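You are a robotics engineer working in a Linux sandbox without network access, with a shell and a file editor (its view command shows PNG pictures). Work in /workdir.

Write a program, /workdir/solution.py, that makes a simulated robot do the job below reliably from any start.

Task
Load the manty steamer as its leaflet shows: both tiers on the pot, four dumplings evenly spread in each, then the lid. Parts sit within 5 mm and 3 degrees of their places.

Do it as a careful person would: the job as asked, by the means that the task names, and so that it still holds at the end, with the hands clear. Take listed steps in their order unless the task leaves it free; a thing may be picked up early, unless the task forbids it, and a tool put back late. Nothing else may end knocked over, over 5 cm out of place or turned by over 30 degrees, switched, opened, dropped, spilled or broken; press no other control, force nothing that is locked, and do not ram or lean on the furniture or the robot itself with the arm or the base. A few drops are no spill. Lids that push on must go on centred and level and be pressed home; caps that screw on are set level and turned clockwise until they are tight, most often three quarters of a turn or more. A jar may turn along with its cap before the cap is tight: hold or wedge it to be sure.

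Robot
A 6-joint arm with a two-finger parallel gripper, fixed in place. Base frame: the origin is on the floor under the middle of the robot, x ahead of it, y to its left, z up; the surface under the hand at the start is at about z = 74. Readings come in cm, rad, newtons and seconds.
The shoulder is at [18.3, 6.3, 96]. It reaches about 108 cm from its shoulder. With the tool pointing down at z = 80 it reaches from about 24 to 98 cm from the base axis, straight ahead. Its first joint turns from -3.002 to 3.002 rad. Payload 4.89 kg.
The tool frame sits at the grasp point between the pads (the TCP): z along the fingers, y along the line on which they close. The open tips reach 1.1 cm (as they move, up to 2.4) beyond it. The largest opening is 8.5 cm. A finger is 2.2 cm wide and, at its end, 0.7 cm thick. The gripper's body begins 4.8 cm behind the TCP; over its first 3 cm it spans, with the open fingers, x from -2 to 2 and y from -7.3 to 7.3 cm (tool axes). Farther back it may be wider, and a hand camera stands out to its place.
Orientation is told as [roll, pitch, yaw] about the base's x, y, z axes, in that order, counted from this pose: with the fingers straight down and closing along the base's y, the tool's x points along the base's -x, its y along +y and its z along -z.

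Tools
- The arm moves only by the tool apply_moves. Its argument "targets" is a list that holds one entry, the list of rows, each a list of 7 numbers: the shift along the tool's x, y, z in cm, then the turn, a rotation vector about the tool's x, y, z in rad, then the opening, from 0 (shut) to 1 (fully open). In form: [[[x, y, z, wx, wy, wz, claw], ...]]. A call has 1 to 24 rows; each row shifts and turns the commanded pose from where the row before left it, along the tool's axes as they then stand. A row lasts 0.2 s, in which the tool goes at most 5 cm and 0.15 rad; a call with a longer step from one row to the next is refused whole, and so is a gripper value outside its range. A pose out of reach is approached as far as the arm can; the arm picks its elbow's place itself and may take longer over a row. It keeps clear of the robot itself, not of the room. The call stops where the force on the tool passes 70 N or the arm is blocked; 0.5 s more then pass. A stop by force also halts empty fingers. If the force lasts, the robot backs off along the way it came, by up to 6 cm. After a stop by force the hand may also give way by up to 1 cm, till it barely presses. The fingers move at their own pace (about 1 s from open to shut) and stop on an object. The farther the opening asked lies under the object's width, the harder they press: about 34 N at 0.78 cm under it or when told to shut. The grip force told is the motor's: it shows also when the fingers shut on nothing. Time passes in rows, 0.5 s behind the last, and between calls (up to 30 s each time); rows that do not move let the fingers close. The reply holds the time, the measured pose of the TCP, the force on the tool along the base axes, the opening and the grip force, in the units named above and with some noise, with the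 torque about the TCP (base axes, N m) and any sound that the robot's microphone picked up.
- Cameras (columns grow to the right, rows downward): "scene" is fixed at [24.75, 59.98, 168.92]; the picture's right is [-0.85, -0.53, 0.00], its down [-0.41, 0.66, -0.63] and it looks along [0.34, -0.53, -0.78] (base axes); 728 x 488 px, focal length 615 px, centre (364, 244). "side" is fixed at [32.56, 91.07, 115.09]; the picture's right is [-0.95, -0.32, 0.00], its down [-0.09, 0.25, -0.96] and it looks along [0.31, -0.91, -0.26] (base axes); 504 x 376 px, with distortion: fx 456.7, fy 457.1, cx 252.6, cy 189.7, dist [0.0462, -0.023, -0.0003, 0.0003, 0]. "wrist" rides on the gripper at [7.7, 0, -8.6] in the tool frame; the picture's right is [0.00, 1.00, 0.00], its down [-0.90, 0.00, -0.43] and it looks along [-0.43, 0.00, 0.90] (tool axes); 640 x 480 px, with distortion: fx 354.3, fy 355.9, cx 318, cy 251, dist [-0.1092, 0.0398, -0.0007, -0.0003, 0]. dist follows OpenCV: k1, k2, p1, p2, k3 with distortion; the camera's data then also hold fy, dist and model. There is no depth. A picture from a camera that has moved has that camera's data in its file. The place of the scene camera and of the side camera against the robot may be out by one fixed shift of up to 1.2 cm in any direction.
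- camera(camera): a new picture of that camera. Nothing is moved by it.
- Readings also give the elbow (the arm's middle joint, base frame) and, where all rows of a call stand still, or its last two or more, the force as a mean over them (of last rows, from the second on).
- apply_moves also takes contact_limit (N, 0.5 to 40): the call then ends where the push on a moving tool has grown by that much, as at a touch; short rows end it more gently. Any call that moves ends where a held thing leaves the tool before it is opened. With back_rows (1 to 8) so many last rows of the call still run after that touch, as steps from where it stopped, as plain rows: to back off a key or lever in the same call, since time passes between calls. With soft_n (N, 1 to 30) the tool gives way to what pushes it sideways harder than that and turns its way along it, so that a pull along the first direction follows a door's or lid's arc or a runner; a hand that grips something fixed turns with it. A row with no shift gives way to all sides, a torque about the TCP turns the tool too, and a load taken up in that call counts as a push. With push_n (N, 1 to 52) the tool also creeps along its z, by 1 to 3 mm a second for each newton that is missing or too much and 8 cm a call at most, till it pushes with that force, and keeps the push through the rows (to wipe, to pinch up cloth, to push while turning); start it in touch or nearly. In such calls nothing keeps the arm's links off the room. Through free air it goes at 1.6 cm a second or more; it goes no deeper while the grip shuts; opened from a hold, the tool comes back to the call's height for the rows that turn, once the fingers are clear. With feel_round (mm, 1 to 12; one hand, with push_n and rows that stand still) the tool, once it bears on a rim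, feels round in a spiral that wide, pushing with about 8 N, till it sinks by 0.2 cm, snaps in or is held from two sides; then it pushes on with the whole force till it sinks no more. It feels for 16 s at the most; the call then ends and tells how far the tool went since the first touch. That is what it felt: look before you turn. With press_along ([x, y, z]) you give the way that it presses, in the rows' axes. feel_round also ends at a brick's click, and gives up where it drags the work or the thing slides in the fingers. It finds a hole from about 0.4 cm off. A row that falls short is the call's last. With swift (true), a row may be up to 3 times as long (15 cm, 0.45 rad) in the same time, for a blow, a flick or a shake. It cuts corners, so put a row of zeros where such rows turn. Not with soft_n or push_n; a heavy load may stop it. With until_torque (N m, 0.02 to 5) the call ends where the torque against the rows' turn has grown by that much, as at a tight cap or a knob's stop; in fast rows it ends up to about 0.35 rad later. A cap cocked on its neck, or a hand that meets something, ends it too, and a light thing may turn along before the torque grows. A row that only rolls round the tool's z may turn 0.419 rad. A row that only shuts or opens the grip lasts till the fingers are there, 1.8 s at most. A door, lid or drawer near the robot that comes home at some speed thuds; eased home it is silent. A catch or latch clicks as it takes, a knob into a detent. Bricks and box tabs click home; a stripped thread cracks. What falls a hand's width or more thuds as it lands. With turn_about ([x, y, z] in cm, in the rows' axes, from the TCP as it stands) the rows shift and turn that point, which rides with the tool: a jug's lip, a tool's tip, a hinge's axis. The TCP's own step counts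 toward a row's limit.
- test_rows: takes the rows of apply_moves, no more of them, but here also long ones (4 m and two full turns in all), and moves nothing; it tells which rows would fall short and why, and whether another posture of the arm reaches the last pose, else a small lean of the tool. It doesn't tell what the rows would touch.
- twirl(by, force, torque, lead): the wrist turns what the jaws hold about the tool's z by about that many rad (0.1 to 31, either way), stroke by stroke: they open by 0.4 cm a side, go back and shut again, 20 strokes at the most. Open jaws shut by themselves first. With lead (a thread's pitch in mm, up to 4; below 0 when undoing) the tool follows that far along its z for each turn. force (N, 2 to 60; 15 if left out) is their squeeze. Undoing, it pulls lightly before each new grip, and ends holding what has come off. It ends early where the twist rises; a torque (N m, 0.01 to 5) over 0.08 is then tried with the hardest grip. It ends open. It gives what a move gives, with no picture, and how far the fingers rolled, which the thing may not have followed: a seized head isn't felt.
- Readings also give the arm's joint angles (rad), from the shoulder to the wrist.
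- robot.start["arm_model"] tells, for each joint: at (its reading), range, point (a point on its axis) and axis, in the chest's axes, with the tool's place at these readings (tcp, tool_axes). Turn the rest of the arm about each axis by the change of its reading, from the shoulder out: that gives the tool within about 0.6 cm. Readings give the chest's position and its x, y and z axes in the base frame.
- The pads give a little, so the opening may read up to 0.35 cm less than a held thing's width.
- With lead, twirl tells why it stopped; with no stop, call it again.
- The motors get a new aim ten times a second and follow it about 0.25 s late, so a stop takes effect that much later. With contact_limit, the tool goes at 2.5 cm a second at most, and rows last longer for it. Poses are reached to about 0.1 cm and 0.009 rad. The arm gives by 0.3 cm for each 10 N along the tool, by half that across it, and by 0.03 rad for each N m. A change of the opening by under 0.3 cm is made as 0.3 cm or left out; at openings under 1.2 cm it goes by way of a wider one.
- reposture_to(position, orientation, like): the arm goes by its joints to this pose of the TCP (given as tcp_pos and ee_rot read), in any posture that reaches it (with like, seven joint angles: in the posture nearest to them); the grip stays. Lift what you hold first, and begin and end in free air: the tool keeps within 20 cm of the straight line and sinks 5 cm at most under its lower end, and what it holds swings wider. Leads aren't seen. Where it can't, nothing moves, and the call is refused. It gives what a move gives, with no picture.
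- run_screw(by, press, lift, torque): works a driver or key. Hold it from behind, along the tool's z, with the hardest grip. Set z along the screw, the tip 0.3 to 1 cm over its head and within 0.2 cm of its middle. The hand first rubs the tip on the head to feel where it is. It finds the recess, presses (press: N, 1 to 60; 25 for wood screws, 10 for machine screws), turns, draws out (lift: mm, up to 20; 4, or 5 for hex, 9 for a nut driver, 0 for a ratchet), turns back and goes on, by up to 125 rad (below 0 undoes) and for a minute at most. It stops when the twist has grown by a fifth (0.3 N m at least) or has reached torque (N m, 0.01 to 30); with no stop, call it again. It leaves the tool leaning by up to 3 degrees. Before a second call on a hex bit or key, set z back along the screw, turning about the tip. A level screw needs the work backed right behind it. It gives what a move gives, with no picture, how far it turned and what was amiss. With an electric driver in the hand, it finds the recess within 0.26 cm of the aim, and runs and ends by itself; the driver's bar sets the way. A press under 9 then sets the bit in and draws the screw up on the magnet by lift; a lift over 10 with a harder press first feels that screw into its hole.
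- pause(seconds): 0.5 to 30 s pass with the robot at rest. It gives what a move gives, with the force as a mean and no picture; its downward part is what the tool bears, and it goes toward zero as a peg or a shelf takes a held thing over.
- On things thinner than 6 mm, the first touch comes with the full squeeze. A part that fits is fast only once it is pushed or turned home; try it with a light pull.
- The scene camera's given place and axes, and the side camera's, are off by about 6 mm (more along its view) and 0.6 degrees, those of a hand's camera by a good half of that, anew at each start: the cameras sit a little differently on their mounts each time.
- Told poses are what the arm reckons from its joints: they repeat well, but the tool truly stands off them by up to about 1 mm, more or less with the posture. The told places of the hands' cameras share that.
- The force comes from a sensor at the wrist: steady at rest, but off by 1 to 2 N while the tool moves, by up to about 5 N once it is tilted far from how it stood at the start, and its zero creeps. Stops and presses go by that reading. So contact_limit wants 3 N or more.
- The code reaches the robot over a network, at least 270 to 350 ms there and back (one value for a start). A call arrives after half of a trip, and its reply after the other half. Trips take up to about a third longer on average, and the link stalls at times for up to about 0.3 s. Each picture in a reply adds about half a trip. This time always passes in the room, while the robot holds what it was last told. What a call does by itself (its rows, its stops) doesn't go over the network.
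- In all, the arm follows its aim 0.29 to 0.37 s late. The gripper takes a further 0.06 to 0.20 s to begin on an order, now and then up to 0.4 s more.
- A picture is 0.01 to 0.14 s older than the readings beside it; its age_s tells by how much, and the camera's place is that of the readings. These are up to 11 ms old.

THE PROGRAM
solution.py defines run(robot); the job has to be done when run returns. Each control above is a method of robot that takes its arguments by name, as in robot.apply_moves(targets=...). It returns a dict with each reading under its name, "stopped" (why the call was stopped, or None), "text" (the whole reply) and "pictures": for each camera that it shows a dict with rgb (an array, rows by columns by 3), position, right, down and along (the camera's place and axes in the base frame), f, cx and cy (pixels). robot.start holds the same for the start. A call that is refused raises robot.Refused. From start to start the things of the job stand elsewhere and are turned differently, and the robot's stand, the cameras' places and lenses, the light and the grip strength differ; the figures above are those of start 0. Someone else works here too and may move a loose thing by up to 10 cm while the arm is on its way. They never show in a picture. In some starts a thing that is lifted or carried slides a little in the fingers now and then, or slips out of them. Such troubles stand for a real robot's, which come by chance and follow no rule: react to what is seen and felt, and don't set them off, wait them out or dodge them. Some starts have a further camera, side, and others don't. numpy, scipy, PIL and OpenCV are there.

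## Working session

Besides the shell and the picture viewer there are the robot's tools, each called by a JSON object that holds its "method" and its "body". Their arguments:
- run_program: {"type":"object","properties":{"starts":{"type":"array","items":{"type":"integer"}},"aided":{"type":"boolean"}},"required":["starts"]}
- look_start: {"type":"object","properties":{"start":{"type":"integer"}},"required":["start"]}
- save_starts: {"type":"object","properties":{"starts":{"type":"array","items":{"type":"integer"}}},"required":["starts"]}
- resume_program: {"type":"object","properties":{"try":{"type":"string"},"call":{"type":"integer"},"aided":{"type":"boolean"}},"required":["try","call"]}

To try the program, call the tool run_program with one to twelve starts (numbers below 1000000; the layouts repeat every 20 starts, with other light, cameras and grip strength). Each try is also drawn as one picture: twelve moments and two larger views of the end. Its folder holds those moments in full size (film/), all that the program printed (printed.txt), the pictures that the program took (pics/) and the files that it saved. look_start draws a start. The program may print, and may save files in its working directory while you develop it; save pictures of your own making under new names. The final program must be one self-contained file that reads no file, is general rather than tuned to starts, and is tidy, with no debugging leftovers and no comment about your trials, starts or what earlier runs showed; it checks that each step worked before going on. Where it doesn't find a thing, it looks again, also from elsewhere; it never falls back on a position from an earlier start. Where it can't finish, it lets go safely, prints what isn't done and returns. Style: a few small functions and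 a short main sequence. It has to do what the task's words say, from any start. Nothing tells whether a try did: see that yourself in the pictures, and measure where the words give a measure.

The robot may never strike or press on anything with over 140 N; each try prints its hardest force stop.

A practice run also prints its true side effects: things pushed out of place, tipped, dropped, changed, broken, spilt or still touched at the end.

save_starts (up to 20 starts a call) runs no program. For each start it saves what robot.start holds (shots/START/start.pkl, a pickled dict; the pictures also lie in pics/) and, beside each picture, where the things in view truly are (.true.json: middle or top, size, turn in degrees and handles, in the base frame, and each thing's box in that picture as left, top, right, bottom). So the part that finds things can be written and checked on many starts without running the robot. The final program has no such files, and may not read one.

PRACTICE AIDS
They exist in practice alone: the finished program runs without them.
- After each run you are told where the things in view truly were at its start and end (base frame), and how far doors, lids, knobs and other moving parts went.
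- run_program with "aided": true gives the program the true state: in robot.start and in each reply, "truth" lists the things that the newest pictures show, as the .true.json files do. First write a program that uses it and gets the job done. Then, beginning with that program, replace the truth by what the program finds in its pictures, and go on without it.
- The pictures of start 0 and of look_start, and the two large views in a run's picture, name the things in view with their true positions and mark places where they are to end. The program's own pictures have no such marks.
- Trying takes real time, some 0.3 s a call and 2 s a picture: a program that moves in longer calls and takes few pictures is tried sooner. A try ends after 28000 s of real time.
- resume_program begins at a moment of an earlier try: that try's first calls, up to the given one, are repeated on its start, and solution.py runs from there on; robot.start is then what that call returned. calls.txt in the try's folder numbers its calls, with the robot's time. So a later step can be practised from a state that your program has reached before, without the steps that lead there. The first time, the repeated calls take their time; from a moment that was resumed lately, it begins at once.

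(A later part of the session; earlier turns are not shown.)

{"method": "run_program", "body": {"starts": [2,3,4,5,7,8,9,10,11,12,13,14], "aided": true}}

```text
start 2: the program ran to its end; ended at 382 s after 214 calls; force stops 0; side effects: none; picture: runs/009_start2/film.png
truly, at the start (base frame, cm): steamer pot middle [70.5, -19.1, 78.2], turned 8.0 degrees; steamer tier middle [51.2, 8.0, 76.8], turned -87.0 degrees; frozen dumpling middle [56.0, -35.4, 76.9], turned -72.0 degrees; frozen dumpling middle [57.1, -44.8, 76.9], turned 44.0 degrees; frozen dumpling middle [54.6, -52.2, 76.9], turned -176.0 degrees; frozen dumpling middle [56.0, -62.5, 76.9], turned 39.0 degrees; steamer tier middle [75.9, 2.6, 76.8], turned -178.0 degrees; frozen dumpling middle [46.8, -37.4, 76.9], turned -82.0 degrees; frozen dumpling middle [46.8, -44.8, 76.9], turned -35.0 degrees; frozen dumpling middle [46.8, -52.2, 76.9], turned 12.0 degrees; frozen dumpling middle [41.0, -64.3, 75.7], turned -76.0 degrees; steamer lid middle [74.5, -44.1, 76.9], turned 160.0 degrees; dumpling board middle [50.7, -48.5, 74.6], turned -90.0 degrees
truly, at the end (base frame, cm): steamer pot middle [70.5, -19.1, 78.2], turned 8.0 degrees; steamer tier middle [70.5, -19.1, 84.3], turned -171.0 degrees; frozen dumpling middle [73.3, -15.3, 83.6], turned -68.0 degrees; frozen dumpling middle [66.8, -16.3, 83.6], turned -46.0 degrees; frozen dumpling middle [67.8, -22.9, 83.6], turned -174.0 degrees; frozen dumpling middle [74.2, -22.0, 83.6], turned -51.0 degrees; steamer tier middle [70.6, -19.0, 88.9], turned -172.0 degrees; frozen dumpling middle [54.1, -40.2, 76.9], turned -79.0 degrees; frozen dumpling middle [73.3, -15.3, 88.2], turned -20.0 degrees; frozen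 dumpling middle [66.7, -16.3, 88.2], turned -77.0 degrees; frozen dumpling middle [74.3, -22.0, 88.2], turned -165.0 degrees; steamer lid middle [70.6, -19.1, 93.6], turned 160.0 degrees; bun box leaflet middle [101.4, -36.0, 88.3], turned -90.0 degrees
truly, parts that move: pink bun box right front ear turns from 90 (shut) to 0 (open) degrees: -0 at the start, -0 to -0 on the way, -0 at the end; pink bun box right outer wall turns from 90 (shut) to 0 (open) degrees: 0 at the start, 0 to 0 on the way, 0 at the end; pink bun box right inner wall turns from 90 (shut) to 0 (open) degrees: 0 at the start, 0 to 0 on the way, 0 at the end; light switch rocker turns from -7 (shut) to 7 (open) degrees: 7 at the start, 7 to 7 on the way, 7 at the end
dumpling moved {'name': 'frozen dumpling', 'centre': [46.8, -37.4, 76.9], 'size': [4.6, 4.6, 3.4], 'yaw': -82.0, 'tilt': 0, 'foot_top_z': [75.2, 78.6]} {'name': 'frozen dumpling', 'centre': [46.8, -44.8, 76.9], 'size': [4.6, 4.6, 3.4], 'yaw': -35.0, 'tilt': 0, 'foot_top_z': [75.2, 78.6]}
dumpling lost

start 3: the program ran to its end; ended at 385 s after 214 calls; force stops 0; side effects: none; picture: runs/009_start3/film.png
truly, at the start (base frame, cm): steamer pot middle [69.6, -15.8, 78.2], turned -89.0 degrees; steamer tier middle [51.8, 11.3, 76.8], turned -95.0 degrees; frozen dumpling middle [54.6, -32.4, 76.9], turned 90.0 degrees; frozen dumpling middle [54.6, -39.8, 76.9], turned 137.0 degrees; frozen dumpling middle [54.6, -47.2, 76.9], turned -176.0 degrees; frozen dumpling middle [60.4, -59.2, 75.7], turned -74.0 degrees; steamer tier middle [75.2, 13.3, 76.8], turned -95.0 degrees; frozen dumpling middle [41.4, -32.2, 76.3], turned 102.0 degrees; frozen dumpling middle [46.8, -39.8, 76.9], turned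 -35.0 degrees; frozen dumpling middle [46.8, -47.2, 76.9], turned 12.0 degrees; frozen dumpling middle [44.1, -58.1, 76.9], turned -35.0 degrees; steamer lid middle [74.3, -43.7, 76.9], turned -97.0 degrees; dumpling board middle [50.7, -43.5, 74.6], turned -90.0 degrees
truly, at the end (base frame, cm): steamer pot middle [69.6, -15.8, 78.2], turned -89.0 degrees; steamer tier middle [69.5, -15.9, 84.3], turned -90.0 degrees; frozen dumpling middle [73.0, -19.0, 83.6], turned -1.0 degrees; frozen dumpling middle [72.9, -12.3, 83.6], turned 131.0 degrees; frozen dumpling middle [66.3, -12.5, 83.6], turned 89.0 degrees; frozen dumpling middle [66.3, -19.2, 83.6], turned -80.0 degrees; steamer tier middle [69.6, -15.8, 88.9], turned -89.0 degrees; frozen dumpling middle [73.5, -20.3, 88.2], turned 20.0 degrees; frozen dumpling middle [72.8, -12.5, 88.2], turned -34.0 degrees; frozen dumpling middle [66.4, -12.6, 88.2], turned -84.0 degrees; frozen dumpling middle [66.4, -19.1, 88.2], turned -40.0 degrees; steamer lid middle [69.8, -15.8, 93.6], turned -97.0 degrees; bun box leaflet middle [101.4, -31.0, 88.3], turned -90.0 degrees
truly, parts that move: pink bun box right front ear turns from 90 (shut) to 0 (open) degrees: -0 at the start, -0 to -0 on the way, -0 at the end

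start 4: the program ran to its end; ended at 384 s after 215 calls; force stops 0; side effects: none; picture: runs/009_start4/film.png
truly, at the start (base frame, cm): steamer pot middle [53.6, -29.0, 78.2], turned -84.0 degrees; steamer tier middle [42.0, -2.5, 76.8], turned -90.0 degrees; frozen dumpling middle [44.6, -47.4, 76.9], turned 90.0 degrees; frozen dumpling middle [44.6, -54.8, 76.9], turned 137.0 degrees; frozen dumpling middle [45.0, -64.0, 76.9], turned -75.0 degrees; frozen dumpling middle [47.7, -72.6, 76.9], turned 50.0 degrees; steamer tier middle [65.8, -1.7, 76.8], turned -8.0 degrees; frozen dumpling middle [32.0, -42.5, 76.2], turned 1.0 degrees; frozen dumpling middle [33.0, -52.3, 76.9], turned 90.0 degrees; frozen dumpling middle [36.8, -62.2, 76.9], turned 12.0 degrees; frozen dumpling middle [35.6, -71.7, 76.9], turned -132.0 degrees; steamer lid middle [65.4, -56.5, 76.9], turned -23.0 degrees; dumpling board middle [40.7, -58.5, 74.6], turned -90.0 degrees
truly, at the end (base frame, cm): steamer pot middle [53.6, -29.0, 78.2], turned -84.0 degrees; steamer tier middle [53.6, -29.0, 84.3], turned -85.0 degrees; frozen dumpling middle [57.3, -32.0, 83.6], turned 0.0 degrees; frozen dumpling middle [56.6, -25.4, 83.6], turned 136.0 degrees; frozen dumpling middle [50.0, -26.1, 83.6], turned -169.0 degrees; frozen dumpling middle [50.7, -32.7, 83.6], turned 49.0 degrees; steamer tier middle [53.6, -28.9, 88.9], turned -84.0 degrees; frozen dumpling middle [57.0, -32.3, 88.2], turned -74.0 degrees; frozen dumpling middle [56.6, -25.4, 88.2], turned 94.0 degrees; frozen dumpling middle [50.0, -26.1, 88.2], turned -79.0 degrees; frozen dumpling middle [50.7, -32.6, 88.2], turned -132.0 degrees; steamer lid middle [53.6, -29.0, 93.6], turned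 -23.0 degrees
truly, parts that move: pink bun box right front ear turns from 90 (shut) to 0 (open) degrees: -0 at the start, -0 to -0 on the way, -0 at the end; pink bun box right wall top turns from 90 (shut) to 0 (open) degrees: 0 at the start, 0 to 0 on the way, 0 at the end; light switch rocker turns from -7 (shut) to 7 (open) degrees: 7 at the start, 7 to 7 on the way, 7 at the end
dumpling moved {'name': 'frozen dumpling', 'centre': [45.0, -64.0, 76.9], 'size': [4.6, 4.6, 3.4], 'yaw': -75.0, 'tilt': 0, 'foot_top_z': [75.2, 78.6]} {'name': 'frozen dumpling', 'centre': [45.4, -58.3, 76.9], 'size': [4.6, 4.6, 3.4], 'yaw': -75.0, 'tilt': 0, 'foot_top_z': [75.2, 78.6]}

start 5: the program ran to its end; ended at 383 s after 214 calls; force stops 0; side effects: none; picture: runs/009_start5/film.png
truly, at the start (base frame, cm): steamer pot middle [68.2, -14.5, 78.2], turned -90.0 degrees; steamer tier middle [56.7, 11.7, 76.8], turned -87.0 degrees; frozen dumpling middle [54.9, -31.4, 76.9], turned 154.0 degrees; frozen dumpling middle [59.2, -39.8, 76.9], turned 139.0 degrees; frozen dumpling middle [59.4, -47.2, 76.9], turned -174.0 degrees; frozen dumpling middle [58.0, -60.5, 76.2], turned 105.0 degrees; steamer tier middle [79.6, 13.8, 76.8], turned -90.0 degrees; frozen dumpling middle [47.8, -31.9, 76.9], turned 167.0 degrees; frozen dumpling middle [48.5, -41.2, 76.9], turned -149.0 degrees; frozen dumpling middle [50.7, -50.1, 76.9], turned -163.0 degrees; frozen dumpling middle [48.2, -60.1, 76.3], turned 21.0 degrees; steamer lid middle [78.9, -46.4, 76.9], turned -70.0 degrees; checked towel middle [61.9, 37.2, 76.0], its own corners [[58.9, 44.1, 74.1], [71.3, 39.1, 74.1], [73.5, 29.7, 74.1], [51.6, 35.2, 74.2]], 22% lying open
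truly, at the end (base frame, cm): steamer pot middle [68.2, -14.5, 78.2], turned -90.0 degrees; steamer tier middle [68.2, -14.5, 84.3], turned -89.0 degrees; frozen dumpling middle [71.5, -17.8, 83.6], turned 58.0 degrees; frozen dumpling middle [71.5, -11.2, 83.6], turned 132.0 degrees; frozen dumpling middle [64.9, -11.3, 83.6], turned 89.0 degrees; frozen dumpling middle [65.2, -17.4, 83.6], turned 97.0 degrees; steamer tier middle [68.3, -14.5, 88.9], turned -90.0 degrees; frozen dumpling middle [71.6, -17.9, 88.2], turned 82.0 degrees; frozen dumpling middle [71.5, -11.2, 88.2], turned -155.0 degrees; frozen dumpling middle [64.9, -11.2, 88.2], turned 101.0 degrees; frozen dumpling middle [65.4, -16.9, 88.2], turned 18.0 degrees; steamer lid middle [68.2, -14.5, 93.6], turned -70.0 degrees
truly, parts that move: light switch rocker turns from -7 (shut) to 7 (open) degrees: 7 at the start, 7 to 7 on the way, 7 at the end

start 7: the program ran to its end; ended at 374 s after 214 calls; force stops 0; side effects: none; picture: runs/009_start7/film.png
truly, at the start (base frame, cm): steamer pot middle [69.0, -18.1, 78.2], turned -18.0 degrees; steamer tier middle [52.4, 8.6, 76.8], turned -89.0 degrees; frozen dumpling middle [57.7, -38.0, 76.9], turned 159.0 degrees; frozen dumpling middle [59.3, -45.2, 76.3], turned -87.0 degrees; frozen dumpling middle [53.3, -52.1, 76.9], turned -178.0 degrees; frozen dumpling middle [54.7, -62.7, 76.9], turned 80.0 degrees; steamer tier middle [73.0, 7.5, 76.8], turned -90.0 degrees; frozen dumpling middle [45.0, -34.0, 76.9], turned 19.0 degrees; frozen dumpling middle [44.2, -42.2, 76.9], turned -73.0 degrees; frozen dumpling middle [45.5, -51.9, 76.9], turned 10.0 degrees; frozen dumpling middle [46.4, -64.7,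 76.3], turned -96.0 degrees; steamer lid middle [73.5, -51.7, 76.9], turned -4.0 degrees; dumpling board middle [49.5, -48.3, 74.6], turned -92.0 degrees
truly, at the end (base frame, cm): steamer pot middle [69.0, -18.1, 78.2], turned -18.0 degrees; steamer tier middle [69.1, -18.2, 84.3], turned 168.0 degrees; frozen dumpling middle [73.1, -16.0, 83.6], turned 133.0 degrees; frozen dumpling middle [67.0, -13.5, 83.6], turned 155.0 degrees; frozen dumpling middle [64.8, -20.2, 83.6], turned 158.0 degrees; frozen dumpling middle [71.2, -22.3, 83.6], turned -36.0 degrees; steamer tier middle [69.1, -18.2, 88.9], turned 163.0 degrees; frozen dumpling middle [73.2, -16.0, 88.2], turned 11.0 degrees; frozen dumpling middle [66.9, -14.0, 88.2], turned 178.0 degrees; frozen dumpling middle [64.8, -20.2, 88.2], turned -16.0 degrees; frozen dumpling middle [71.9, -23.1, 88.2], turned 153.0 degrees; steamer lid middle [69.2, -18.1, 93.6], turned -4.0 degrees; bun box leaflet middle [101.4, -36.0, 88.3], turned -90.0 degrees; steamer leaflet middle [94.5, 8.2, 88.3], turned -87.0 degrees

start 8: the program ran to its end; ended at 364 s after 214 calls; force stops 0; side effects: none; picture: runs/009_start8/film.png
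truly, at the start (base frame, cm): steamer pot middle [62.1, -15.0, 78.2], turned -173.0 degrees; steamer tier middle [51.6, 10.2, 76.8], turned -87.0 degrees; frozen dumpling middle [55.0, -30.8, 76.9], turned -107.0 degrees; frozen dumpling middle [57.7, -39.5, 76.9], turned 23.0 degrees; frozen dumpling middle [53.6, -46.8, 76.9], turned 179.0 degrees; frozen dumpling middle [57.0, -54.0, 76.9], turned -164.0 degrees; steamer tier middle [75.7, 6.8, 76.8], turned -179.0 degrees; frozen dumpling middle [41.4, -28.3, 76.3], turned 43.0 degrees; frozen dumpling middle [46.4, -38.8, 76.9], turned -40.0 degrees; frozen dumpling middle [45.8, -46.1, 76.9], turned 7.0 degrees; frozen dumpling middle [45.4, -56.2, 76.9], turned -160.0 degrees; steamer lid middle [75.1, -38.9, 76.9], turned -70.0 degrees; dumpling board middle [50.0, -42.8, 74.6], turned -95.0 degrees
truly, at the end (base frame, cm): steamer pot middle [62.1, -15.0, 78.2], turned -173.0 degrees; steamer tier middle [62.2, -15.0, 84.3], turned -173.0 degrees; frozen dumpling middle [59.1, -18.7, 83.6], turned -108.0 degrees; frozen dumpling middle [65.8, -17.8, 83.6], turned -67.0 degrees; frozen dumpling middle [65.1, -11.4, 83.6], turned -180.0 degrees; frozen dumpling middle [58.5, -12.1, 83.6], turned 106.0 degrees; steamer tier middle [62.1, -14.9, 88.9], turned -172.0 degrees; frozen dumpling middle [59.9, -18.5, 88.2], turned 57.0 degrees; frozen dumpling middle [65.8, -17.9, 88.2], turned -129.0 degrees; frozen dumpling middle [65.0, -11.4, 88.2], turned 7.0 degrees; frozen dumpling middle [58.3, -12.1, 88.2], turned 111.0 degrees; steamer lid middle [77.2, -47.2, 76.9], turned -70.0 degrees
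truly, parts that move: pink bun box front wall turns from 90 (shut) to 0 (open) degrees: 0 at the start, 0 to 0 on the way, 0 at the end

start 9: the program ran to its end; ended at 361 s after 214 calls; force stops 0; side effects: none; picture: runs/009_start9/film.png
truly, at the start (base frame, cm): steamer pot middle [50.4, -14.2, 78.2], turned -93.0 degrees; steamer tier middle [41.1, 12.6, 76.8], turned -87.0 degrees; frozen dumpling middle [42.8, -32.5, 76.9], turned 95.0 degrees; frozen dumpling middle [43.5, -39.9, 76.9], turned 142.0 degrees; frozen dumpling middle [44.2, -47.2, 76.9], turned -171.0 degrees; frozen dumpling middle [47.1, -59.6, 76.4], turned 114.0 degrees; steamer tier middle [63.7, 16.0, 76.8], turned -90.0 degrees; frozen dumpling middle [35.1, -33.2, 76.9], turned -77.0 degrees; frozen dumpling middle [35.7, -40.6, 76.9], turned -30.0 degrees; frozen dumpling middle [36.4, -48.0, 76.9], turned 17.0 degrees; frozen dumpling middle [33.6, -58.9, 76.9], turned 173.0 degrees; steamer lid middle [63.8, -41.5, 76.9], turned -104.0 degrees; dumpling board middle [40.0, -43.9, 74.6], turned -85.0 degrees
truly, at the end (base frame, cm): steamer pot middle [50.4, -14.2, 78.2], turned -93.0 degrees; steamer tier middle [50.6, -14.2, 84.3], turned -93.0 degrees; frozen dumpling middle [53.7, -17.7, 83.6], turned -4.0 degrees; frozen dumpling middle [54.0, -11.1, 83.6], turned 133.0 degrees; frozen dumpling middle [47.4, -10.7, 83.6], turned 89.0 degrees; frozen dumpling middle [47.3, -16.2, 83.6], turned 109.0 degrees; steamer tier middle [50.5, -14.2, 88.9], turned -92.0 degrees; frozen dumpling middle [53.5, -17.8, 88.2], turned -177.0 degrees; frozen dumpling middle [53.9, -11.2, 88.2], turned -38.0 degrees; frozen dumpling middle [47.2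, -10.9, 88.2], turned -82.0 degrees; frozen dumpling middle [47.0, -17.4, 88.2], turned 164.0 degrees; steamer lid middle [50.3, -14.3, 93.6], turned -104.0 degrees
truly, parts that move: light switch rocker turns from -7 (shut) to 7 (open) degrees: 7 at the start, 7 to 7 on the way, 7 at the end

start 10: the program ran to its end; ended at 375 s after 210 calls; force stops 0; side effects: none; picture: runs/009_start10/film.png
truly, at the start (base frame, cm): steamer pot middle [70.9, -7.2, 78.2], turned 178.0 degrees; steamer tier middle [56.4, 18.6, 76.8], turned -94.0 degrees; frozen dumpling middle [57.5, -26.9, 76.9], turned 92.0 degrees; frozen dumpling middle [57.7, -34.3, 76.9], turned 139.0 degrees; frozen dumpling middle [57.9, -41.7, 76.9], turned -174.0 degrees; frozen dumpling middle [63.8, -54.2, 75.7], turned 143.0 degrees; steamer tier middle [81.2, 16.1, 76.8], turned -171.0 degrees; frozen dumpling middle [49.4, -21.8, 76.3], turned 116.0 degrees; frozen dumpling middle [49.9, -34.5, 76.9], turned -33.0 degrees; frozen dumpling middle [50.1, -41.9, 76.9], turned 14.0 degrees; frozen dumpling middle [56.2, -48.6, 76.9], turned -70.0 degrees; steamer lid middle [81.1, -32.5, 76.9], turned -116.0 degrees; dumpling board middle [53.9, -38.1, 74.6], turned -88.0 degrees
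truly, at the end (base frame, cm): steamer pot middle [70.9, -7.2, 78.2], turned 178.0 degrees; steamer tier middle [71.0, -7.1, 84.3], turned 177.0 degrees; frozen dumpling middle [67.5, -10.3, 83.6], turned 84.0 degrees; frozen dumpling middle [74.2, -10.8, 83.6], turned 40.0 degrees; frozen dumpling middle [74.4, -4.0, 83.6], turned 177.0 degrees; frozen dumpling middle [67.8, -3.9, 83.6], turned 44.0 degrees; steamer tier middle [70.9, -7.2, 88.9], turned 179.0 degrees; frozen dumpling middle [67.5, -10.9, 88.2], turned 116.0 degrees; frozen dumpling middle [74.1, -10.7, 88.2], turned -132.0 degrees; frozen dumpling middle [74.4, -4.1, 88.2], turned 5.0 degrees; frozen dumpling middle [56.0, -48.4, 76.9], turned -114.0 degrees; steamer lid middle [71.1, -7.2, 93.6], turned -116.0 degrees
STOP dlift 331.8 stopped in row 5: the held thing left the tool; the commanded pose is now the measured one
dumpling lost

start 11: the program ran to its end; ended at 385 s after 214 calls; force stops 0; side effects: none; picture: runs/009_start11/film.png
truly, at the start (base frame, cm): steamer pot middle [64.2, -8.2, 78.2], turned -92.0 degrees; steamer tier middle [51.1, 18.1, 76.8], turned -93.0 degrees; frozen dumpling middle [54.9, -27.2, 76.9], turned 22.0 degrees; frozen dumpling middle [52.9, -35.4, 76.9], turned 136.0 degrees; frozen dumpling middle [52.8, -42.8, 76.9], turned -177.0 degrees; frozen dumpling middle [51.8, -55.5, 76.3], turned 8.0 degrees; steamer tier middle [74.2, 19.7, 76.8], turned -90.0 degrees; frozen dumpling middle [48.0, -28.0, 76.9], turned 174.0 degrees; frozen dumpling middle [42.6, -35.8, 76.9], turned 74.0 degrees; frozen dumpling middle [45.0, -42.6, 76.9], turned 11.0 degrees; frozen dumpling middle [43.1, -55.1, 76.4], turned 26.0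 degrees; steamer lid middle [74.2, -37.0, 76.9], turned 45.0 degrees; checked towel middle [56.9, 42.2, 76.0], its own corners [[53.9, 49.1, 74.1], [66.3, 44.1, 74.1], [68.5, 34.7, 74.1], [46.6, 40.2, 74.2]], 22% lying open
truly, at the end (base frame, cm): steamer pot middle [64.2, -8.2, 78.2], turned -92.0 degrees; steamer tier middle [64.2, -8.2, 84.3], turned -93.0 degrees; frozen dumpling middle [67.4, -11.5, 83.6], turned -73.0 degrees; frozen dumpling middle [67.6, -5.0, 83.6], turned 127.0 degrees; frozen dumpling middle [61.0, -4.7, 83.6], turned 85.0 degrees; frozen dumpling middle [61.1, -10.4, 83.6], turned 5.0 degrees; steamer tier middle [64.2, -8.1, 88.9], turned -89.0 degrees; frozen dumpling middle [67.3, -11.6, 88.2], turned 76.0 degrees; frozen dumpling middle [67.6, -5.0, 88.2], turned 65.0 degrees; frozen dumpling middle [61.0, -4.8, 88.2], turned -87.0 degrees; frozen dumpling middle [61.4, -10.0, 88.2], turned 28.0 degrees; steamer lid middle [64.2, -8.1, 93.6], turned 45.0 degrees
truly, parts that move: pink bun box right front ear turns from 90 (shut) to 0 (open) degrees: -0 at the start, -0 to -0 on the way, -0 at the end; light switch rocker turns from -7 (shut) to 7 (open) degrees: 7 at the start, 7 to 7 on the way, 7 at the end

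start 12: the program ran to its end; ended at 384 s after 213 calls; force stops 0; side effects: none; picture: runs/009_start12/film.png
truly, at the start (base frame, cm): steamer pot middle [53.0, -23.7, 78.2], turned -93.0 degrees; steamer tier middle [42.6, 3.8, 76.8], turned -92.0 degrees; frozen dumpling middle [44.6, -42.4, 76.9], turned 90.0 degrees; frozen dumpling middle [46.6, -48.5, 76.9], turned -173.0 degrees; frozen dumpling middle [44.6, -57.2, 76.9], turned -176.0 degrees; frozen dumpling middle [50.3, -64.4, 76.3], turned 138.0 degrees; steamer tier middle [65.8, 3.7, 76.8], turned -81.0 degrees; frozen dumpling middle [34.7, -37.1, 76.3], turned -162.0 degrees; frozen dumpling middle [34.5, -46.1, 76.9], turned 147.0 degrees; frozen dumpling middle [36.8, -57.2, 76.9], turned 12.0 degrees; frozen dumpling middle [36.8, -64.6, 76.9], turned 59.0 degrees; steamer lid middle [61.8, -48.6, 76.9], turned 100.0 degrees; dumpling board middle [40.7, -53.5, 74.6], turned -90.0 degrees
truly, at the end (base frame, cm): steamer pot middle [53.0, -23.7, 78.2], turned -93.0 degrees; steamer tier middle [53.0, -23.7, 84.3], turned -93.0 degrees; frozen dumpling middle [56.1, -27.2, 83.6], turned -8.0 degrees; frozen dumpling middle [56.5, -20.6, 83.6], turned 177.0 degrees; frozen dumpling middle [49.8, -20.3, 83.6], turned 85.0 degrees; frozen dumpling middle [49.2, -27.0, 83.6], turned 123.0 degrees; steamer tier middle [53.1, -23.7, 88.9], turned -93.0 degrees; frozen dumpling middle [55.3, -27.3, 88.2], turned 116.0 degrees; frozen dumpling middle [56.5, -20.6, 88.2], turned 140.0 degrees; frozen dumpling middle [39.0, -52.3, 76.9], turned -18.0 degrees; frozen dumpling middle [49.5, -26.9, 88.2], turned 49.0 degrees; steamer lid middle [61.7, -48.5, 76.9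], turned 93.0 degrees
truly, parts that move: pink bun box right front ear turns from 90 (shut) to 0 (open) degrees: -0 at the start, -0 to -0 on the way, -0 at the end; pink bun box right outer wall turns from 90 (shut) to 0 (open) degrees: 0 at the start, 0 to 0 on the way, 0 at the end; light switch rocker turns from -7 (shut) to 7 (open) degrees: 7 at the start, 7 to 7 on the way, 7 at the end; pink bun box front wall turns from 90 (shut) to 0 (open) degrees: 0 at the start, 0 to 0 on the way, 0 at the end
STOP dcarry 312.5 stopped in row 5: the held thing left the tool; the commanded pose is now the measured one
dumpling lost
STOP llift 369.5 stopped in row 7: the held thing left the tool; the commanded pose is now the measured one

start 13: the program ran to its end; ended at 374 s after 214 calls; force stops 0; side effects: none; picture: runs/009_start13/film.png
truly, at the start (base frame, cm): steamer pot middle [64.7, -13.4, 78.2], turned 2.0 degrees; steamer tier middle [46.4, 13.7, 76.8], turned -93.0 degrees; frozen dumpling middle [49.6, -32.4, 76.9], turned 90.0 degrees; frozen dumpling middle [49.6, -39.8, 76.9], turned 137.0 degrees; frozen dumpling middle [49.6, -47.2, 76.9], turned -176.0 degrees; frozen dumpling middle [50.5, -58.0, 76.9], turned 34.0 degrees; steamer tier middle [67.9, 12.6, 76.8], turned -88.0 degrees; frozen dumpling middle [36.4, -32.2, 76.3], turned 129.0 degrees; frozen dumpling middle [41.8, -39.8, 76.9], turned -35.0 degrees; frozen dumpling middle [39.6, -47.9, 76.9], turned 160.0 degrees; frozen dumpling middle [39.6, -56.9, 76.9], turned -155.0 degrees; steamer lid middle [66.5, -39.1, 76.9], turned -178.0 degrees; dumpling board middle [45.7, -43.5, 74.6], turned -90.0 degrees
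truly, at the end (base frame, cm): steamer pot middle [64.7, -13.4, 78.2], turned 2.0 degrees; steamer tier middle [64.6, -13.4, 84.3], turned -179.0 degrees; frozen dumpling middle [67.9, -10.0, 83.6], turned 86.0 degrees; frozen dumpling middle [61.4, -10.3, 83.6], turned 42.0 degrees; frozen dumpling middle [61.6, -16.8, 83.6], turned -180.0 degrees; frozen dumpling middle [68.2, -16.6, 83.6], turned -60.0 degrees; steamer tier middle [64.8, -13.5, 88.9], turned -178.0 degrees; frozen dumpling middle [69.2, -9.4, 88.2], turned 143.0 degrees; frozen dumpling middle [61.2, -10.3, 88.2], turned -126.0 degrees; frozen dumpling middle [61.4, -16.8, 88.2], turned 155.0 degrees; frozen dumpling middle [68.2, -16.6, 88.2], turned 110.0 degrees; steamer lid middle [64.8, -13.4, 93.6], turned -178.0 degrees; bun box leaflet middle [96.4, -31.0, 88.3], turned -90.0 degrees

start 14: the program ran to its end; ended at 375 s after 210 calls; force stops 0; side effects: none; picture: runs/009_start14/film.png
truly, at the start (base frame, cm): steamer pot middle [50.7, -14.0, 78.2], turned -91.0 degrees; steamer tier middle [35.2, 14.0, 76.8], turned -88.0 degrees; frozen dumpling middle [40.6, -30.6, 76.9], turned -172.0 degrees; frozen dumpling middle [39.6, -39.8, 76.9], turned 137.0 degrees; frozen dumpling middle [39.6, -47.2, 76.9], turned -176.0 degrees; frozen dumpling middle [41.0, -60.2, 76.3], turned 43.0 degrees; steamer tier middle [58.2, 14.2, 76.8], turned -94.0 degrees; frozen dumpling middle [28.4, -26.9, 76.2], turned 24.0 degrees; frozen dumpling middle [31.8, -39.8, 76.9], turned -35.0 degrees; frozen dumpling middle [28.3, -47.1, 76.9], turned 71.0 degrees; frozen dumpling middle [30.6, -57.9, 76.9], turned 149.0 degrees; steamer lid middle [60.1, -43.7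, 76.9], turned -50.0 degrees; steamer leaflet middle [80.2, 13.4, 88.3], turned -95.0 degrees; checked towel middle [41.9, 37.2, 76.0], its own corners [[38.9, 44.1, 74.1], [51.3, 39.1, 74.1], [53.5, 29.7, 74.1], [31.6, 35.2, 74.2]], 22% lying open; light switch rocker middle [93.6, 35.0, 114.3], turned to 7.0 degrees (shut -7.0, open 7.0)
truly, at the end (base frame, cm): steamer pot middle [50.7, -14.0, 78.2], turned -91.0 degrees; steamer tier middle [50.8, -14.0, 84.3], turned -95.0 degrees; frozen dumpling middle [54.0, -17.5, 83.6], turned 90.0 degrees; frozen dumpling middle [54.2, -10.8, 83.6], turned 127.0 degrees; frozen dumpling middle [47.6, -10.8, 83.6], turned 87.0 degrees; frozen dumpling middle [44.6, -61.1, 75.6], turned 150.0 degrees; steamer tier middle [50.8, -14.0, 88.9], turned -90.0 degrees; frozen dumpling middle [53.4, -17.7, 88.2], turned -50.0 degrees; frozen dumpling middle [54.2, -10.8, 88.2], turned -42.0 degrees; frozen dumpling middle [47.5, -10.8, 88.2], turned -27.0 degrees; frozen dumpling middle [47.4, -17.3, 88.2], turned 142.0 degrees; steamer lid middle [50.7, -14.1, 93.6], turned -50.0 degrees
truly, parts that move: light switch rocker turns from -7 (shut) to 7 (open) degrees: 7 at the start, 7 to 7 on the way, 7 at the end; pink bun box right front ear turns from 90 (shut) to 0 (open) degrees: -0 at the start, -0 to -0 on the way, -0 at the end; pink bun box front wall turns from 90 (shut) to 0 (open) degrees: 0 at the start, 0 to 0 on the way, 0 at the end
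STOP dlift 173.2 stopped in row 4: the held thing left the tool; the commanded pose is now the measured one
dumpling lost
```

```bash
df -h /workdir | tail -1; du -sh /workdir/runs
```

```text
/dev/vda        252G  2.1G   80G   3% /
616M	/workdir/runs
```

```bash
cd /workdir; cat > an2.py <<'EOF'
import pickle,sys,glob,numpy as np
from scipy.spatial.transform import Rotation as Rot
R0 = np.diag([-1.0, 1.0, -1.0])
np.set_printoptions(precision=2,suppress=True,linewidth=200)
for d in sys.argv[1:]:
    T,L=pickle.load(open(d+'/log.pkl','rb')); print('==',d)
    prev=None
    for e in L:
        r=e['read']; p=np.array(r['tcp_pos']); R=Rot.from_euler('xyz',r['ee_rot']).as_matrix()@R0
        tag=e['tag']
        if tag=='grip' and e['claw']==0: prev=None; holding=True; first=True
        if e['claw']!=0: continue
        best=None
        for t in e['truth'] or []:
            if 'size' not in t or 'board' in t['name'] or 'pot' in t['name']: continue
            q=R.T@(np.array(t['centre'])-p)
            nom={'steamer tier':np.array([0,np.sign(q[1])*8.9,2.1]),'frozen dumpling':np.array([0,0,.8]),'steamer lid':np.array([0,0,3.3])}.get(t['name'])
            if nom is None: continue
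            dd=np.linalg.norm(q-nom)
            if dd<3.5 and (best is None or dd<best[0]): best=(dd,t,q)
        if best is None:
            if prev is not None and r['finger_gap']<0.2: print('   lost at',tag,r['t'],r['tcp_pos'],r['finger_gap']); prev=None
            continue
        _,t,q=best; yaw=(t['yaw']-np.degrees(r['ee_rot'][2])+180)%360-180
        cur=(q,yaw,t['tilt'],tag,r['finger_gap'])
        if prev is not None and (np.linalg.norm(q-prev[0])>0.22 or abs((yaw-prev[1]+180)%360-180)>2 or abs(t['tilt']-prev[2])>1):
            print('  ',t['name'],r['t'],prev[3],'->',tag,prev[0],'->',q,'yaw %.1f'%((yaw-prev[1]+180)%360-180),'tilt',prev[2],t['tilt'],'gap',prev[4],r['finger_gap'])
        prev=cur
EOF
python3 an2.py runs/008_* runs/009_*
```

```text
== runs/008_start1
== runs/009_start10
   lost at dcarry 335.5 [67.71, -3.72, 98.5] 0.0
== runs/009_start11
   frozen dumpling 85.1 grip -> dlift [0.07 0.02 0.81] -> [0.05 0.03 0.71] yaw 3.0 tilt 0 0 gap 4.59 4.55
   frozen dumpling 181.5 dover -> go [-0.03 -0.11  1.06] -> [-0.05 -0.15  1.03] yaw 2.0 tilt 30 32 gap 4.51 4.48
   steamer tier 211.7 tgrip -> tlift [-0.11 -8.84  2.18] -> [-0.02 -8.79  2.89] yaw 0.8 tilt 0 1 gap 0.41 0.37
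== runs/009_start12
   frozen dumpling 248.4 grip -> dlift [-0.21  0.24  0.98] -> [-0.07  0.33  1.21] yaw 1.0 tilt 36 39 gap 4.44 4.32
   lost at llift 369.5 [61.78, -48.56, 99.16] 0.0
== runs/009_start13
== runs/009_start14
   steamer tier 48.0 tgrip -> tlift [-0.   -8.85  2.16] -> [ 0.11 -8.82  2.21] yaw -2.8 tilt 0 1 gap 0.47 0.45
   steamer tier 55.2 tcarry -> tover [ 0.12 -8.87  2.21] -> [-0.04 -8.82  2.48] yaw -0.8 tilt 1 1 gap 0.45 0.35
   frozen dumpling 113.8 dlift -> dcarry [-0.03  0.01  0.9 ] -> [-0.06 -0.03  0.89] yaw -2.4 tilt 0 0 gap 4.55 4.55
   lost at dcarry 176.2 [47.31, -17.23, 93.95] 0.0
== runs/009_start2
== runs/009_start3
== runs/009_start4
   frozen dumpling 148.3 dlift -> dcarry [-0.02  0.    0.8 ] -> [-0.03  0.03  0.81] yaw -2.3 tilt 0 0 gap 4.56 4.51
== runs/009_start5
== runs/009_start7
   steamer tier 44.5 tgrip -> tlift [-0.05 -8.85  2.15] -> [-0.06 -8.8   2.36] yaw 2.9 tilt 0 1 gap 0.49 0.46
== runs/009_start8
== runs/009_start9
```

```bash
cd /workdir; python3 - <<'EOF'
import pickle,glob,numpy as np
for d in ['runs/009_start10','runs/009_start12','runs/009_start14','runs/009_start2','runs/009_start8']:
    T,L=pickle.load(open(d+'/log.pkl','rb')); print('==',d)
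    for i,e in enumerate(L):
        r=e['read']
        if ('pic' not in e and r['stopped'] and 'left the tool' in r['stopped']):
            for k in (i-1,i,i+1,i+2):
                x=L[k]; print(k,x['tag'],x['read']['t'],x['read']['tcp_pos'],x['read']['finger_gap'],x['read']['gripper_force'],[(t['centre'],t['tilt']) for t in x['truth'] if ('frozen' in t['name'] or 'steamer lid' in t['name']) and t['centre'][2]<82])
            print(r['text'].split('\n')[-3:])
    if d[-2:] in('t2','t8'):
        last=None
        for i,e in enumerate(L):
            s=[(t['centre']) for t in e['truth'] if (('frozen' in t['name'] and d[-1]=='2' and t['centre'][2]<80 and t['centre'][1]>-42) or ('steamer lid' in t['name'] and d[-1]=='8'))]
            if s and s!=last: print(i,e['tag'],e['read']['t'],e['read']['tcp_pos'],e['read']['finger_gap'],s); last=s
EOF
```

```text
== runs/009_start10
184 grip 329.6 [56.07, -48.43, 77.76] 4.59 43.2 [([56.1, -48.4, 76.9], 0), ([81.1, -32.5, 76.9], 0)]
185 dlift 331.8 [56.08, -48.4, 98.57] 2.76 1.2 [([56.0, -48.4, 76.9], 0), ([81.1, -32.5, 76.9], 0)]
186 dcarry 335.5 [67.71, -3.72, 98.5] 0.0 31.1 [([56.0, -48.4, 76.9], 0), ([81.1, -32.5, 76.9], 0)]
187 dover 335.5 [67.71, -3.72, 98.5] 0.0 31.1 [([56.0, -48.4, 76.9], 0), ([81.1, -32.5, 76.9], 0)]
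['chest axes: [[1.0, 0.0, 0.0], [0.0, 1.0, 0.0], [0.0, 0.0, 1.0]]', 'heard: thud', 'stopped in row 5: the held thing left the tool; the commanded pose is now the measured one']
== runs/009_start12
170 dlift 310.6 [36.57, -56.79, 98.51] 4.52 24.4 [([36.5, -64.2, 76.9], 0), ([61.8, -48.6, 76.9], 0)]
171 dcarry 312.5 [41.06, -44.43, 98.5] 0.2 0.9 [([39.0, -52.3, 76.9], 0), ([36.5, -64.2, 76.9], 0), ([61.8, -48.6, 76.9], 0)]
172 dover 312.5 [41.06, -44.43, 98.5] 0.2 0.9 [([39.0, -52.3, 76.9], 0), ([36.5, -64.2, 76.9], 0), ([61.8, -48.6, 76.9], 0)]
173 go 315.9 [41.05, -44.43, 98.52] 8.53 0.0 [([39.0, -52.3, 76.9], 0), ([36.5, -64.2, 76.9], 0), ([61.8, -48.6, 76.9], 0)]
['chest axes: [[1.0, 0.0, 0.0], [0.0, 1.0, 0.0], [0.0, 0.0, 1.0]]', 'heard: thud', 'stopped in row 5: the held thing left the tool; the commanded pose is now the measured one']
203 lgrip 366.6 [61.84, -48.53, 80.14] 3.16 24.4 [([39.0, -52.3, 76.9], 0), ([61.8, -48.6, 76.9], 0)]
204 llift 369.5 [61.78, -48.56, 99.16] 0.0 19.7 [([39.0, -52.3, 76.9], 0), ([61.7, -48.5, 76.9], 0)]
205 lcarry 372.4 [52.98, -23.74, 100.98] 0.0 19.8 [([39.0, -52.3, 76.9], 0), ([61.7, -48.5, 76.9], 0)]
206 lover 372.4 [52.98, -23.74, 100.98] 0.0 19.8 [([39.0, -52.3, 76.9], 0), ([61.7, -48.5, 76.9], 0)]
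['chest axes: [[1.0, 0.0, 0.0], [0.0, 1.0, 0.0], [0.0, 0.0, 1.0]]', 'heard: thud', 'stopped in row 7: the held thing left the tool; the commanded pose is now the measured one']
== runs/009_start14
94 grip 171.3 [40.98, -60.21, 77.29] 4.6 42.2 [([41.2, -60.3, 76.2], 23), ([28.4, -26.9, 76.3], 28), ([31.8, -39.8, 76.9], 0), ([28.3, -47.1, 76.9], 0), ([30.6, -57.9, 76.9], 1), ([60.1, -43.7, 76.9], 0)]
95 dlift 173.2 [40.98, -60.21, 93.84] 0.35 0.9 [([44.7, -61.1, 75.7], 144), ([28.4, -26.9, 76.3], 27), ([31.8, -39.8, 76.9], 0), ([28.3, -47.1, 76.9], 0), ([30.6, -57.9, 76.9], 0), ([60.1, -43.7, 76.9], 0)]
96 dcarry 176.2 [47.31, -17.23, 93.95] 0.0 35.3 [([44.6, -61.1, 75.6], 140), ([28.4, -26.9, 76.3], 27), ([31.8, -39.8, 76.9], 0), ([28.3, -47.1, 76.9], 0), ([30.6, -57.9, 76.9], 0), ([60.1, -43.7, 76.9], 0)]
97 dover 176.2 [47.31, -17.23, 93.95] 0.0 35.3 [([44.6, -61.1, 75.6], 140), ([28.4, -26.9, 76.3], 27), ([31.8, -39.8, 76.9], 0), ([28.3, -47.1, 76.9], 0), ([30.6, -57.9, 76.9], 0), ([60.1, -43.7, 76.9], 0)]
['chest position: [0.03, -0.0, 95.98]', 'chest axes: [[1.0, 0.0, 0.0], [0.0, 1.0, 0.0], [0.0, 0.0, 1.0]]', 'stopped in row 4: the held thing left the tool; the commanded pose is now the measured one']
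== runs/009_start2
0 go 1.1 [55.27, -20.17, 112.01] 8.5 [[56.0, -35.4, 76.9], [46.8, -37.4, 76.9]]
47 dlift 81.9 [55.97, -35.39, 93.87] 4.58 [[46.8, -37.4, 76.9]]
133 go 234.2 [46.76, -37.42, 83.99] 6.83 [[51.8, -39.3, 76.9]]
134 dpre 234.2 [46.76, -37.42, 83.99] 6.83 [[54.1, -40.2, 76.9]]
== runs/009_start8
0 go 1.4 [52.52, -23.6, 112.03] 8.51 [[75.1, -38.9, 76.9]]
202 go 345.3 [75.05, -38.92, 80.17] 5.91 [[77.2, -47.2, 76.9]]
```

```bash
cd /workdir; cat > data.py <<'EOF'
import pickle,glob,cv2,numpy as np
from scipy.spatial.transform import Rotation as Rot
R0 = np.diag([-1.0, 1.0, -1.0])
def load(d):
    T,L=pickle.load(open(d+'/log.pkl','rb'))
    fs=sorted(glob.glob(d+'/pics/*_wrist.png'),key=lambda f:int(f.split('/')[-1].split('_')[0]))[1:]
    out=[]
    for e in L:
        if 'pic' in e:
            e['file']=fs[e['pic']-1]; out.append(e)
    return T,out
def pic(e):
    c=dict(e['cam']); c['rgb']=cv2.imread(e['file'])[...,::-1].copy(); return c
RUNS=sorted(glob.glob('runs/008_*')+glob.glob('runs/009_*'),key=lambda d:int(d.split('start')[1]))
EOF
cat > an3.py <<'EOF'
from data import *
import json
np.set_printoptions(precision=4,suppress=True,linewidth=200)
T,E=load('runs/009_start4')
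print([(i,e['tag']) for i,e in enumerate(E)])
for e in E[:12]:
    c=e['cam']; r=e['read']; R=Rot.from_euler('xyz',r['ee_rot']).as_matrix()@R0
    print(e['tag'],R.T@(c['position']-r['tcp_pos']),R.T@c['right'],R.T@c['down'],R.T@c['along'],c['age_s'])
for d in RUNS:
    T,E=load(d); e=E[3]; c=e['cam']; r=e['read']; R=Rot.from_euler('xyz',r['ee_rot']).as_matrix()@R0
    print(d,R.T@(c['position']-r['tcp_pos']),R.T@c['along'],c['f'],c['fy'],c['cx'],c['cy'],c['dist'])
ims=[]
for d in RUNS[:12]:
    T,E=load(d); ims.append(cv2.imread(E[3]['file']))
cv2.imwrite('v/a.jpg',np.vstack([np.hstack(ims[k:k+3]) for k in (0,3,6,9)]))
EOF
python3 an3.py
```

```text
[(0, 'survey'), (1, 'survey'), (2, 'survey'), (3, 'calib'), (4, 'calib'), (5, 'calib'), (6, 'calib'), (7, 'stack'), (8, 'tier'), (9, 'tpre'), (10, 'tgrip'), (11, 'tlift'), (12, 'tcarry'), (13, 'tover'), (14, 'stack'), (15, 'dtop'), (16, 'dpre'), (17, 'dover'), (18, 'dtop'), (19, 'dpre'), (20, 'dover'), (21, 'stack'), (22, 'dtop'), (23, 'dpre'), (24, 'dover'), (25, 'dtop'), (26, 'dpre'), (27, 'dover'), (28, 'stack'), (29, 'stack'), (30, 'tier'), (31, 'tpre'), (32, 'tgrip'), (33, 'tlift'), (34, 'tcarry'), (35, 'tover'), (36, 'stack'), (37, 'dtop'), (38, 'dpre'), (39, 'dover'), (40, 'dtop'), (41, 'dpre'), (42, 'dover'), (43, 'stack'), (44, 'dtop'), (45, 'dpre'), (46, 'dover'), (47, 'dtop'), (48, 'dpre'), (49, 'dover'), (50, 'stack'), (51, 'lid'), (52, 'lpre'), (53, 'lgrip'), (54, 'lover'), (55, 'end')]
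survey [ 7.6837  0.0153 -8.4193] [0.0014 1.     0.0012] [-0.9011  0.0018 -0.4337] [-0.4337 -0.0006  0.9011] 0.045
survey [ 7.6569  0.0099 -8.4648] [ 0.0015  1.     -0.0015] [-0.9019  0.0007 -0.432 ] [-0.432   0.0019  0.9019] 0.02
survey [ 7.6299  0.0399 -8.4602] [ 0.0012  1.     -0.0011] [-0.9027  0.0005 -0.4303] [-0.4303  0.0015  0.9027] 0.04
calib [ 7.6085  0.0656 -8.4761] [0.0009 1.     0.0013] [-0.9025  0.0013 -0.4307] [-0.4307 -0.0008  0.9025] 0.041
calib [ 7.7226  0.0399 -8.438 ] [0.003  1.     0.0004] [-0.9023  0.0028 -0.431 ] [-0.431   0.001   0.9024] 0.048
calib [ 7.5331 -0.021  -8.4629] [0.0018 1.0001 0.0016] [-0.9023  0.0023 -0.4313] [-0.4313 -0.0007  0.9022] 0.023
calib [ 7.6616  0.1225 -8.4866] [0.0012 1.     0.0014] [-0.9024  0.0017 -0.4311] [-0.4312 -0.0007  0.9023] 0.039
stack [ 7.6803  0.057  -8.4699] [0.0015 1.     0.0027] [-0.9019  0.0025 -0.4319] [-0.4319 -0.0017  0.9019] 0.045
tier [ 7.6499  0.0283 -8.5001] [ 0.0021  1.     -0.002 ] [-0.9029  0.0009 -0.4297] [-0.4297  0.0026  0.903 ] 0.044
tpre [ 7.6744  0.0351 -8.4554] [0.0012 1.     0.0004] [-0.9017  0.0013 -0.4323] [-0.4323  0.0001  0.9018] 0.033
tgrip [ 7.6728  0.0733 -8.4812] [0.0008 1.     0.0017] [-0.9027  0.0014 -0.4303] [-0.4303 -0.0012  0.9026] 0.032
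tlift [ 7.6643  0.112  -8.4549] [0.0012 1.     0.0023] [-0.9029  0.002  -0.4299] [-0.4299 -0.0017  0.9029] 0.051
runs/008_start1 [ 7.5827  0.0184 -8.5591] [-0.4311  0.0006  0.9023] 354.3 355.9 318.0 251.0 [-0.1092  0.0398 -0.0007 -0.0003  0.    ]
runs/009_start2 [ 7.6724  0.0834 -8.4912] [-0.431  -0.0011  0.9024] 354.3 355.9 318.0 251.0 [-0.1092  0.0398 -0.0007 -0.0003  0.    ]
runs/009_start3 [ 7.6876  0.0388 -8.4753] [-0.4325 -0.0015  0.9017] 354.3 355.9 318.0 251.0 [-0.1092  0.0398 -0.0007 -0.0003  0.    ]
runs/009_start4 [ 7.6085  0.0656 -8.4761] [-0.4307 -0.0008  0.9025] 354.3 355.9 318.0 251.0 [-0.1092  0.0398 -0.0007 -0.0003  0.    ]
runs/009_start5 [ 7.6866  0.04   -8.4717] [-0.4302  0.0018  0.9027] 354.3 355.9 318.0 251.0 [-0.1092  0.0398 -0.0007 -0.0003  0.    ]
runs/009_start7 [ 7.7175  0.052  -8.4284] [-0.4304  0.0002  0.9026] 354.3 355.9 318.0 251.0 [-0.1092  0.0398 -0.0007 -0.0003  0.    ]
runs/009_start8 [ 7.6183 -0.0054 -8.46  ] [-0.4331  0.0044  0.9014] 354.3 355.9 318.0 251.0 [-0.1092  0.0398 -0.0007 -0.0003  0.    ]
runs/009_start9 [ 7.6487  0.0492 -8.4957] [-0.4309 -0.0008  0.9024] 354.3 355.9 318.0 251.0 [-0.1092  0.0398 -0.0007 -0.0003  0.    ]
runs/009_start10 [ 7.6186 -0.0765 -8.4148] [-0.4328  0.002   0.9015] 354.3 355.9 318.0 251.0 [-0.1092  0.0398 -0.0007 -0.0003  0.    ]
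runs/009_start11 [ 7.53    0.0126 -8.4847] [-0.4285 -0.0012  0.9035] 354.3 355.9 318.0 251.0 [-0.1092  0.0398 -0.0007 -0.0003  0.    ]
runs/009_start12 [ 7.7169  0.0271 -8.4439] [-0.4328 -0.0018  0.9015] 354.3 355.9 318.0 251.0 [-0.1092  0.0398 -0.0007 -0.0003  0.    ]
runs/009_start13 [ 7.7016 -0.046  -8.4683] [-0.433   0.      0.9014] 354.3 355.9 318.0 251.0 [-0.1092  0.0398 -0.0007 -0.0003  0.    ]
runs/009_start14 [ 7.6793 -0.0443 -8.487 ] [-0.4317  0.0031  0.9021] 354.3 355.9 318.0 251.0 [-0.1092  0.0398 -0.0007 -0.0003  0.    ]
```

View /workdir/v/a.jpg

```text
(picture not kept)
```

```bash
cd /workdir; cat > an4.py <<'EOF'
from data import *
np.set_printoptions(precision=3,suppress=True,linewidth=200)
for s in range(6):
    d=pickle.load(open(f'shots/{s}/start.pkl','rb')); c=d['pictures']['wrist']; R=Rot.from_euler('xyz',d['ee_rot']).as_matrix()@R0
    print(R.T@(c['position']-d['tcp_pos']),R.T@c['right'],R.T@c['along'])
def rays(c,px):
    K=np.array([[c['f'],0,c['cx']],[0,c['fy'],c['cy']],[0,0,1]])
    u=cv2.undistortPointsIter(np.array(px,float).reshape(-1,1,2),K,np.array(c['dist']),None,None,(3,20,1e-6)).reshape(-1,2)
    return u[:,:1]*c['right']+u[:,1:]*c['down']+c['along']
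def spots(c):
    g=np.log(cv2.cvtColor(c['rgb'],cv2.COLOR_RGB2GRAY).astype(np.float32)+10)
    g=cv2.GaussianBlur(g,(0,0),0.8)
    bh=cv2.morphologyEx(g,cv2.MORPH_BLACKHAT,cv2.getStructuringElement(cv2.MORPH_ELLIPSE,(13,13)))
    n,lab,st,cen=cv2.connectedComponentsWithStats((bh>0.35).astype(np.uint8))
    return cen[1:][(st[1:,4]>12)&(st[1:,4]<90)&(st[1:,2]<12)&(st[1:,3]<12)]
for d in RUNS[:3]:
    T,E=load(d); e=E[3]; c=pic(e); t=min([t for t in e['truth'] if t['name']=='steamer tier'],key=lambda t:t['centre'][0])
    r=rays(c,spots(c)); P=c['position']+r*((74.3-c['position'][2])/r[:,2:]); P=P[:,:2]
    P=P[np.linalg.norm(P-t['centre'][:2],axis=1)<8.4]; m=P.mean(0); P-=m
    rr=np.linalg.norm(P,axis=1); an=(np.degrees(np.arctan2(P[:,1],P[:,0]))-t['yaw'])%360
    print(d,len(P),m-t['centre'][:2],t['yaw'])
    o=np.argsort(rr); grp=np.split(o,np.where(np.diff(rr[o])>0.4)[0]+1)
    for g in grp:
        n=len(g); print('  r %.3f n %d phase %.2f'%(rr[g].mean(),n,np.degrees(np.angle(np.exp(1j*np.radians(an[g])*n).sum()))/n),np.sort(an[g])[:4])
EOF
python3 an4.py
```

```text
[ 7.74  0.01 -8.52] [-0.001  1.    -0.001] [-0.429  0.     0.903]
[ 7.65  0.03 -8.48] [ 0.001  1.    -0.001] [-0.43   0.001  0.903]
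[ 7.693  0.079 -8.456] [-0.002  1.     0.   ] [-0.429 -0.001  0.903]
[ 7.69  0.05 -8.47] [0.001 1.    0.001] [-0.43  -0.001  0.903]
[ 7.65   0.045 -8.45 ] [0.001 1.    0.001] [-0.43  -0.001  0.903]
[ 7.7   0.03 -8.49] [-0.001  1.    -0.002] [-0.429  0.002  0.903]
runs/008_start1 78 [ 0.15 -0.24] -92.0
  r 1.192 n 4 phase 0.36 [  0.371  90.485 180.119 270.466]
  r 2.797 n 10 phase 0.18 [  0.314  36.164  72.095 108.224]
  r 4.393 n 16 phase 0.25 [ 0.346 22.732 45.332 67.742]
  r 5.994 n 22 phase 0.22 [ 0.332 16.564 32.969 49.385]
  r 7.393 n 26 phase 0.22 [ 0.264 14.058 27.923 41.783]
runs/009_start2 78 [ 0.381 -0.01 ] -87.0
  r 1.184 n 4 phase 0.22 [  0.428  90.311 180.081 270.065]
  r 2.758 n 10 phase 0.17 [  0.244  36.281  72.088 108.42 ]
  r 4.342 n 16 phase 0.17 [ 0.104 22.639 45.295 67.577]
  r 5.920 n 22 phase 0.19 [ 0.13  16.502 32.908 49.234]
  r 7.302 n 26 phase 0.16 [ 0.184 13.955 27.866 41.631]
runs/009_start3 78 [-0.375 -0.19 ] -95.0
  r 1.256 n 4 phase -0.30 [ 89.784 179.404 270.017 359.608]
  r 2.917 n 10 phase -0.26 [ 35.591  72.094 107.91  143.839]
  r 4.584 n 16 phase -0.28 [22.23  44.772 67.431 89.794]
  r 6.253 n 22 phase -0.27 [16.02  32.452 48.909 65.185]
  r 7.712 n 26 phase -0.28 [13.548 27.35  41.278 55.075]
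```

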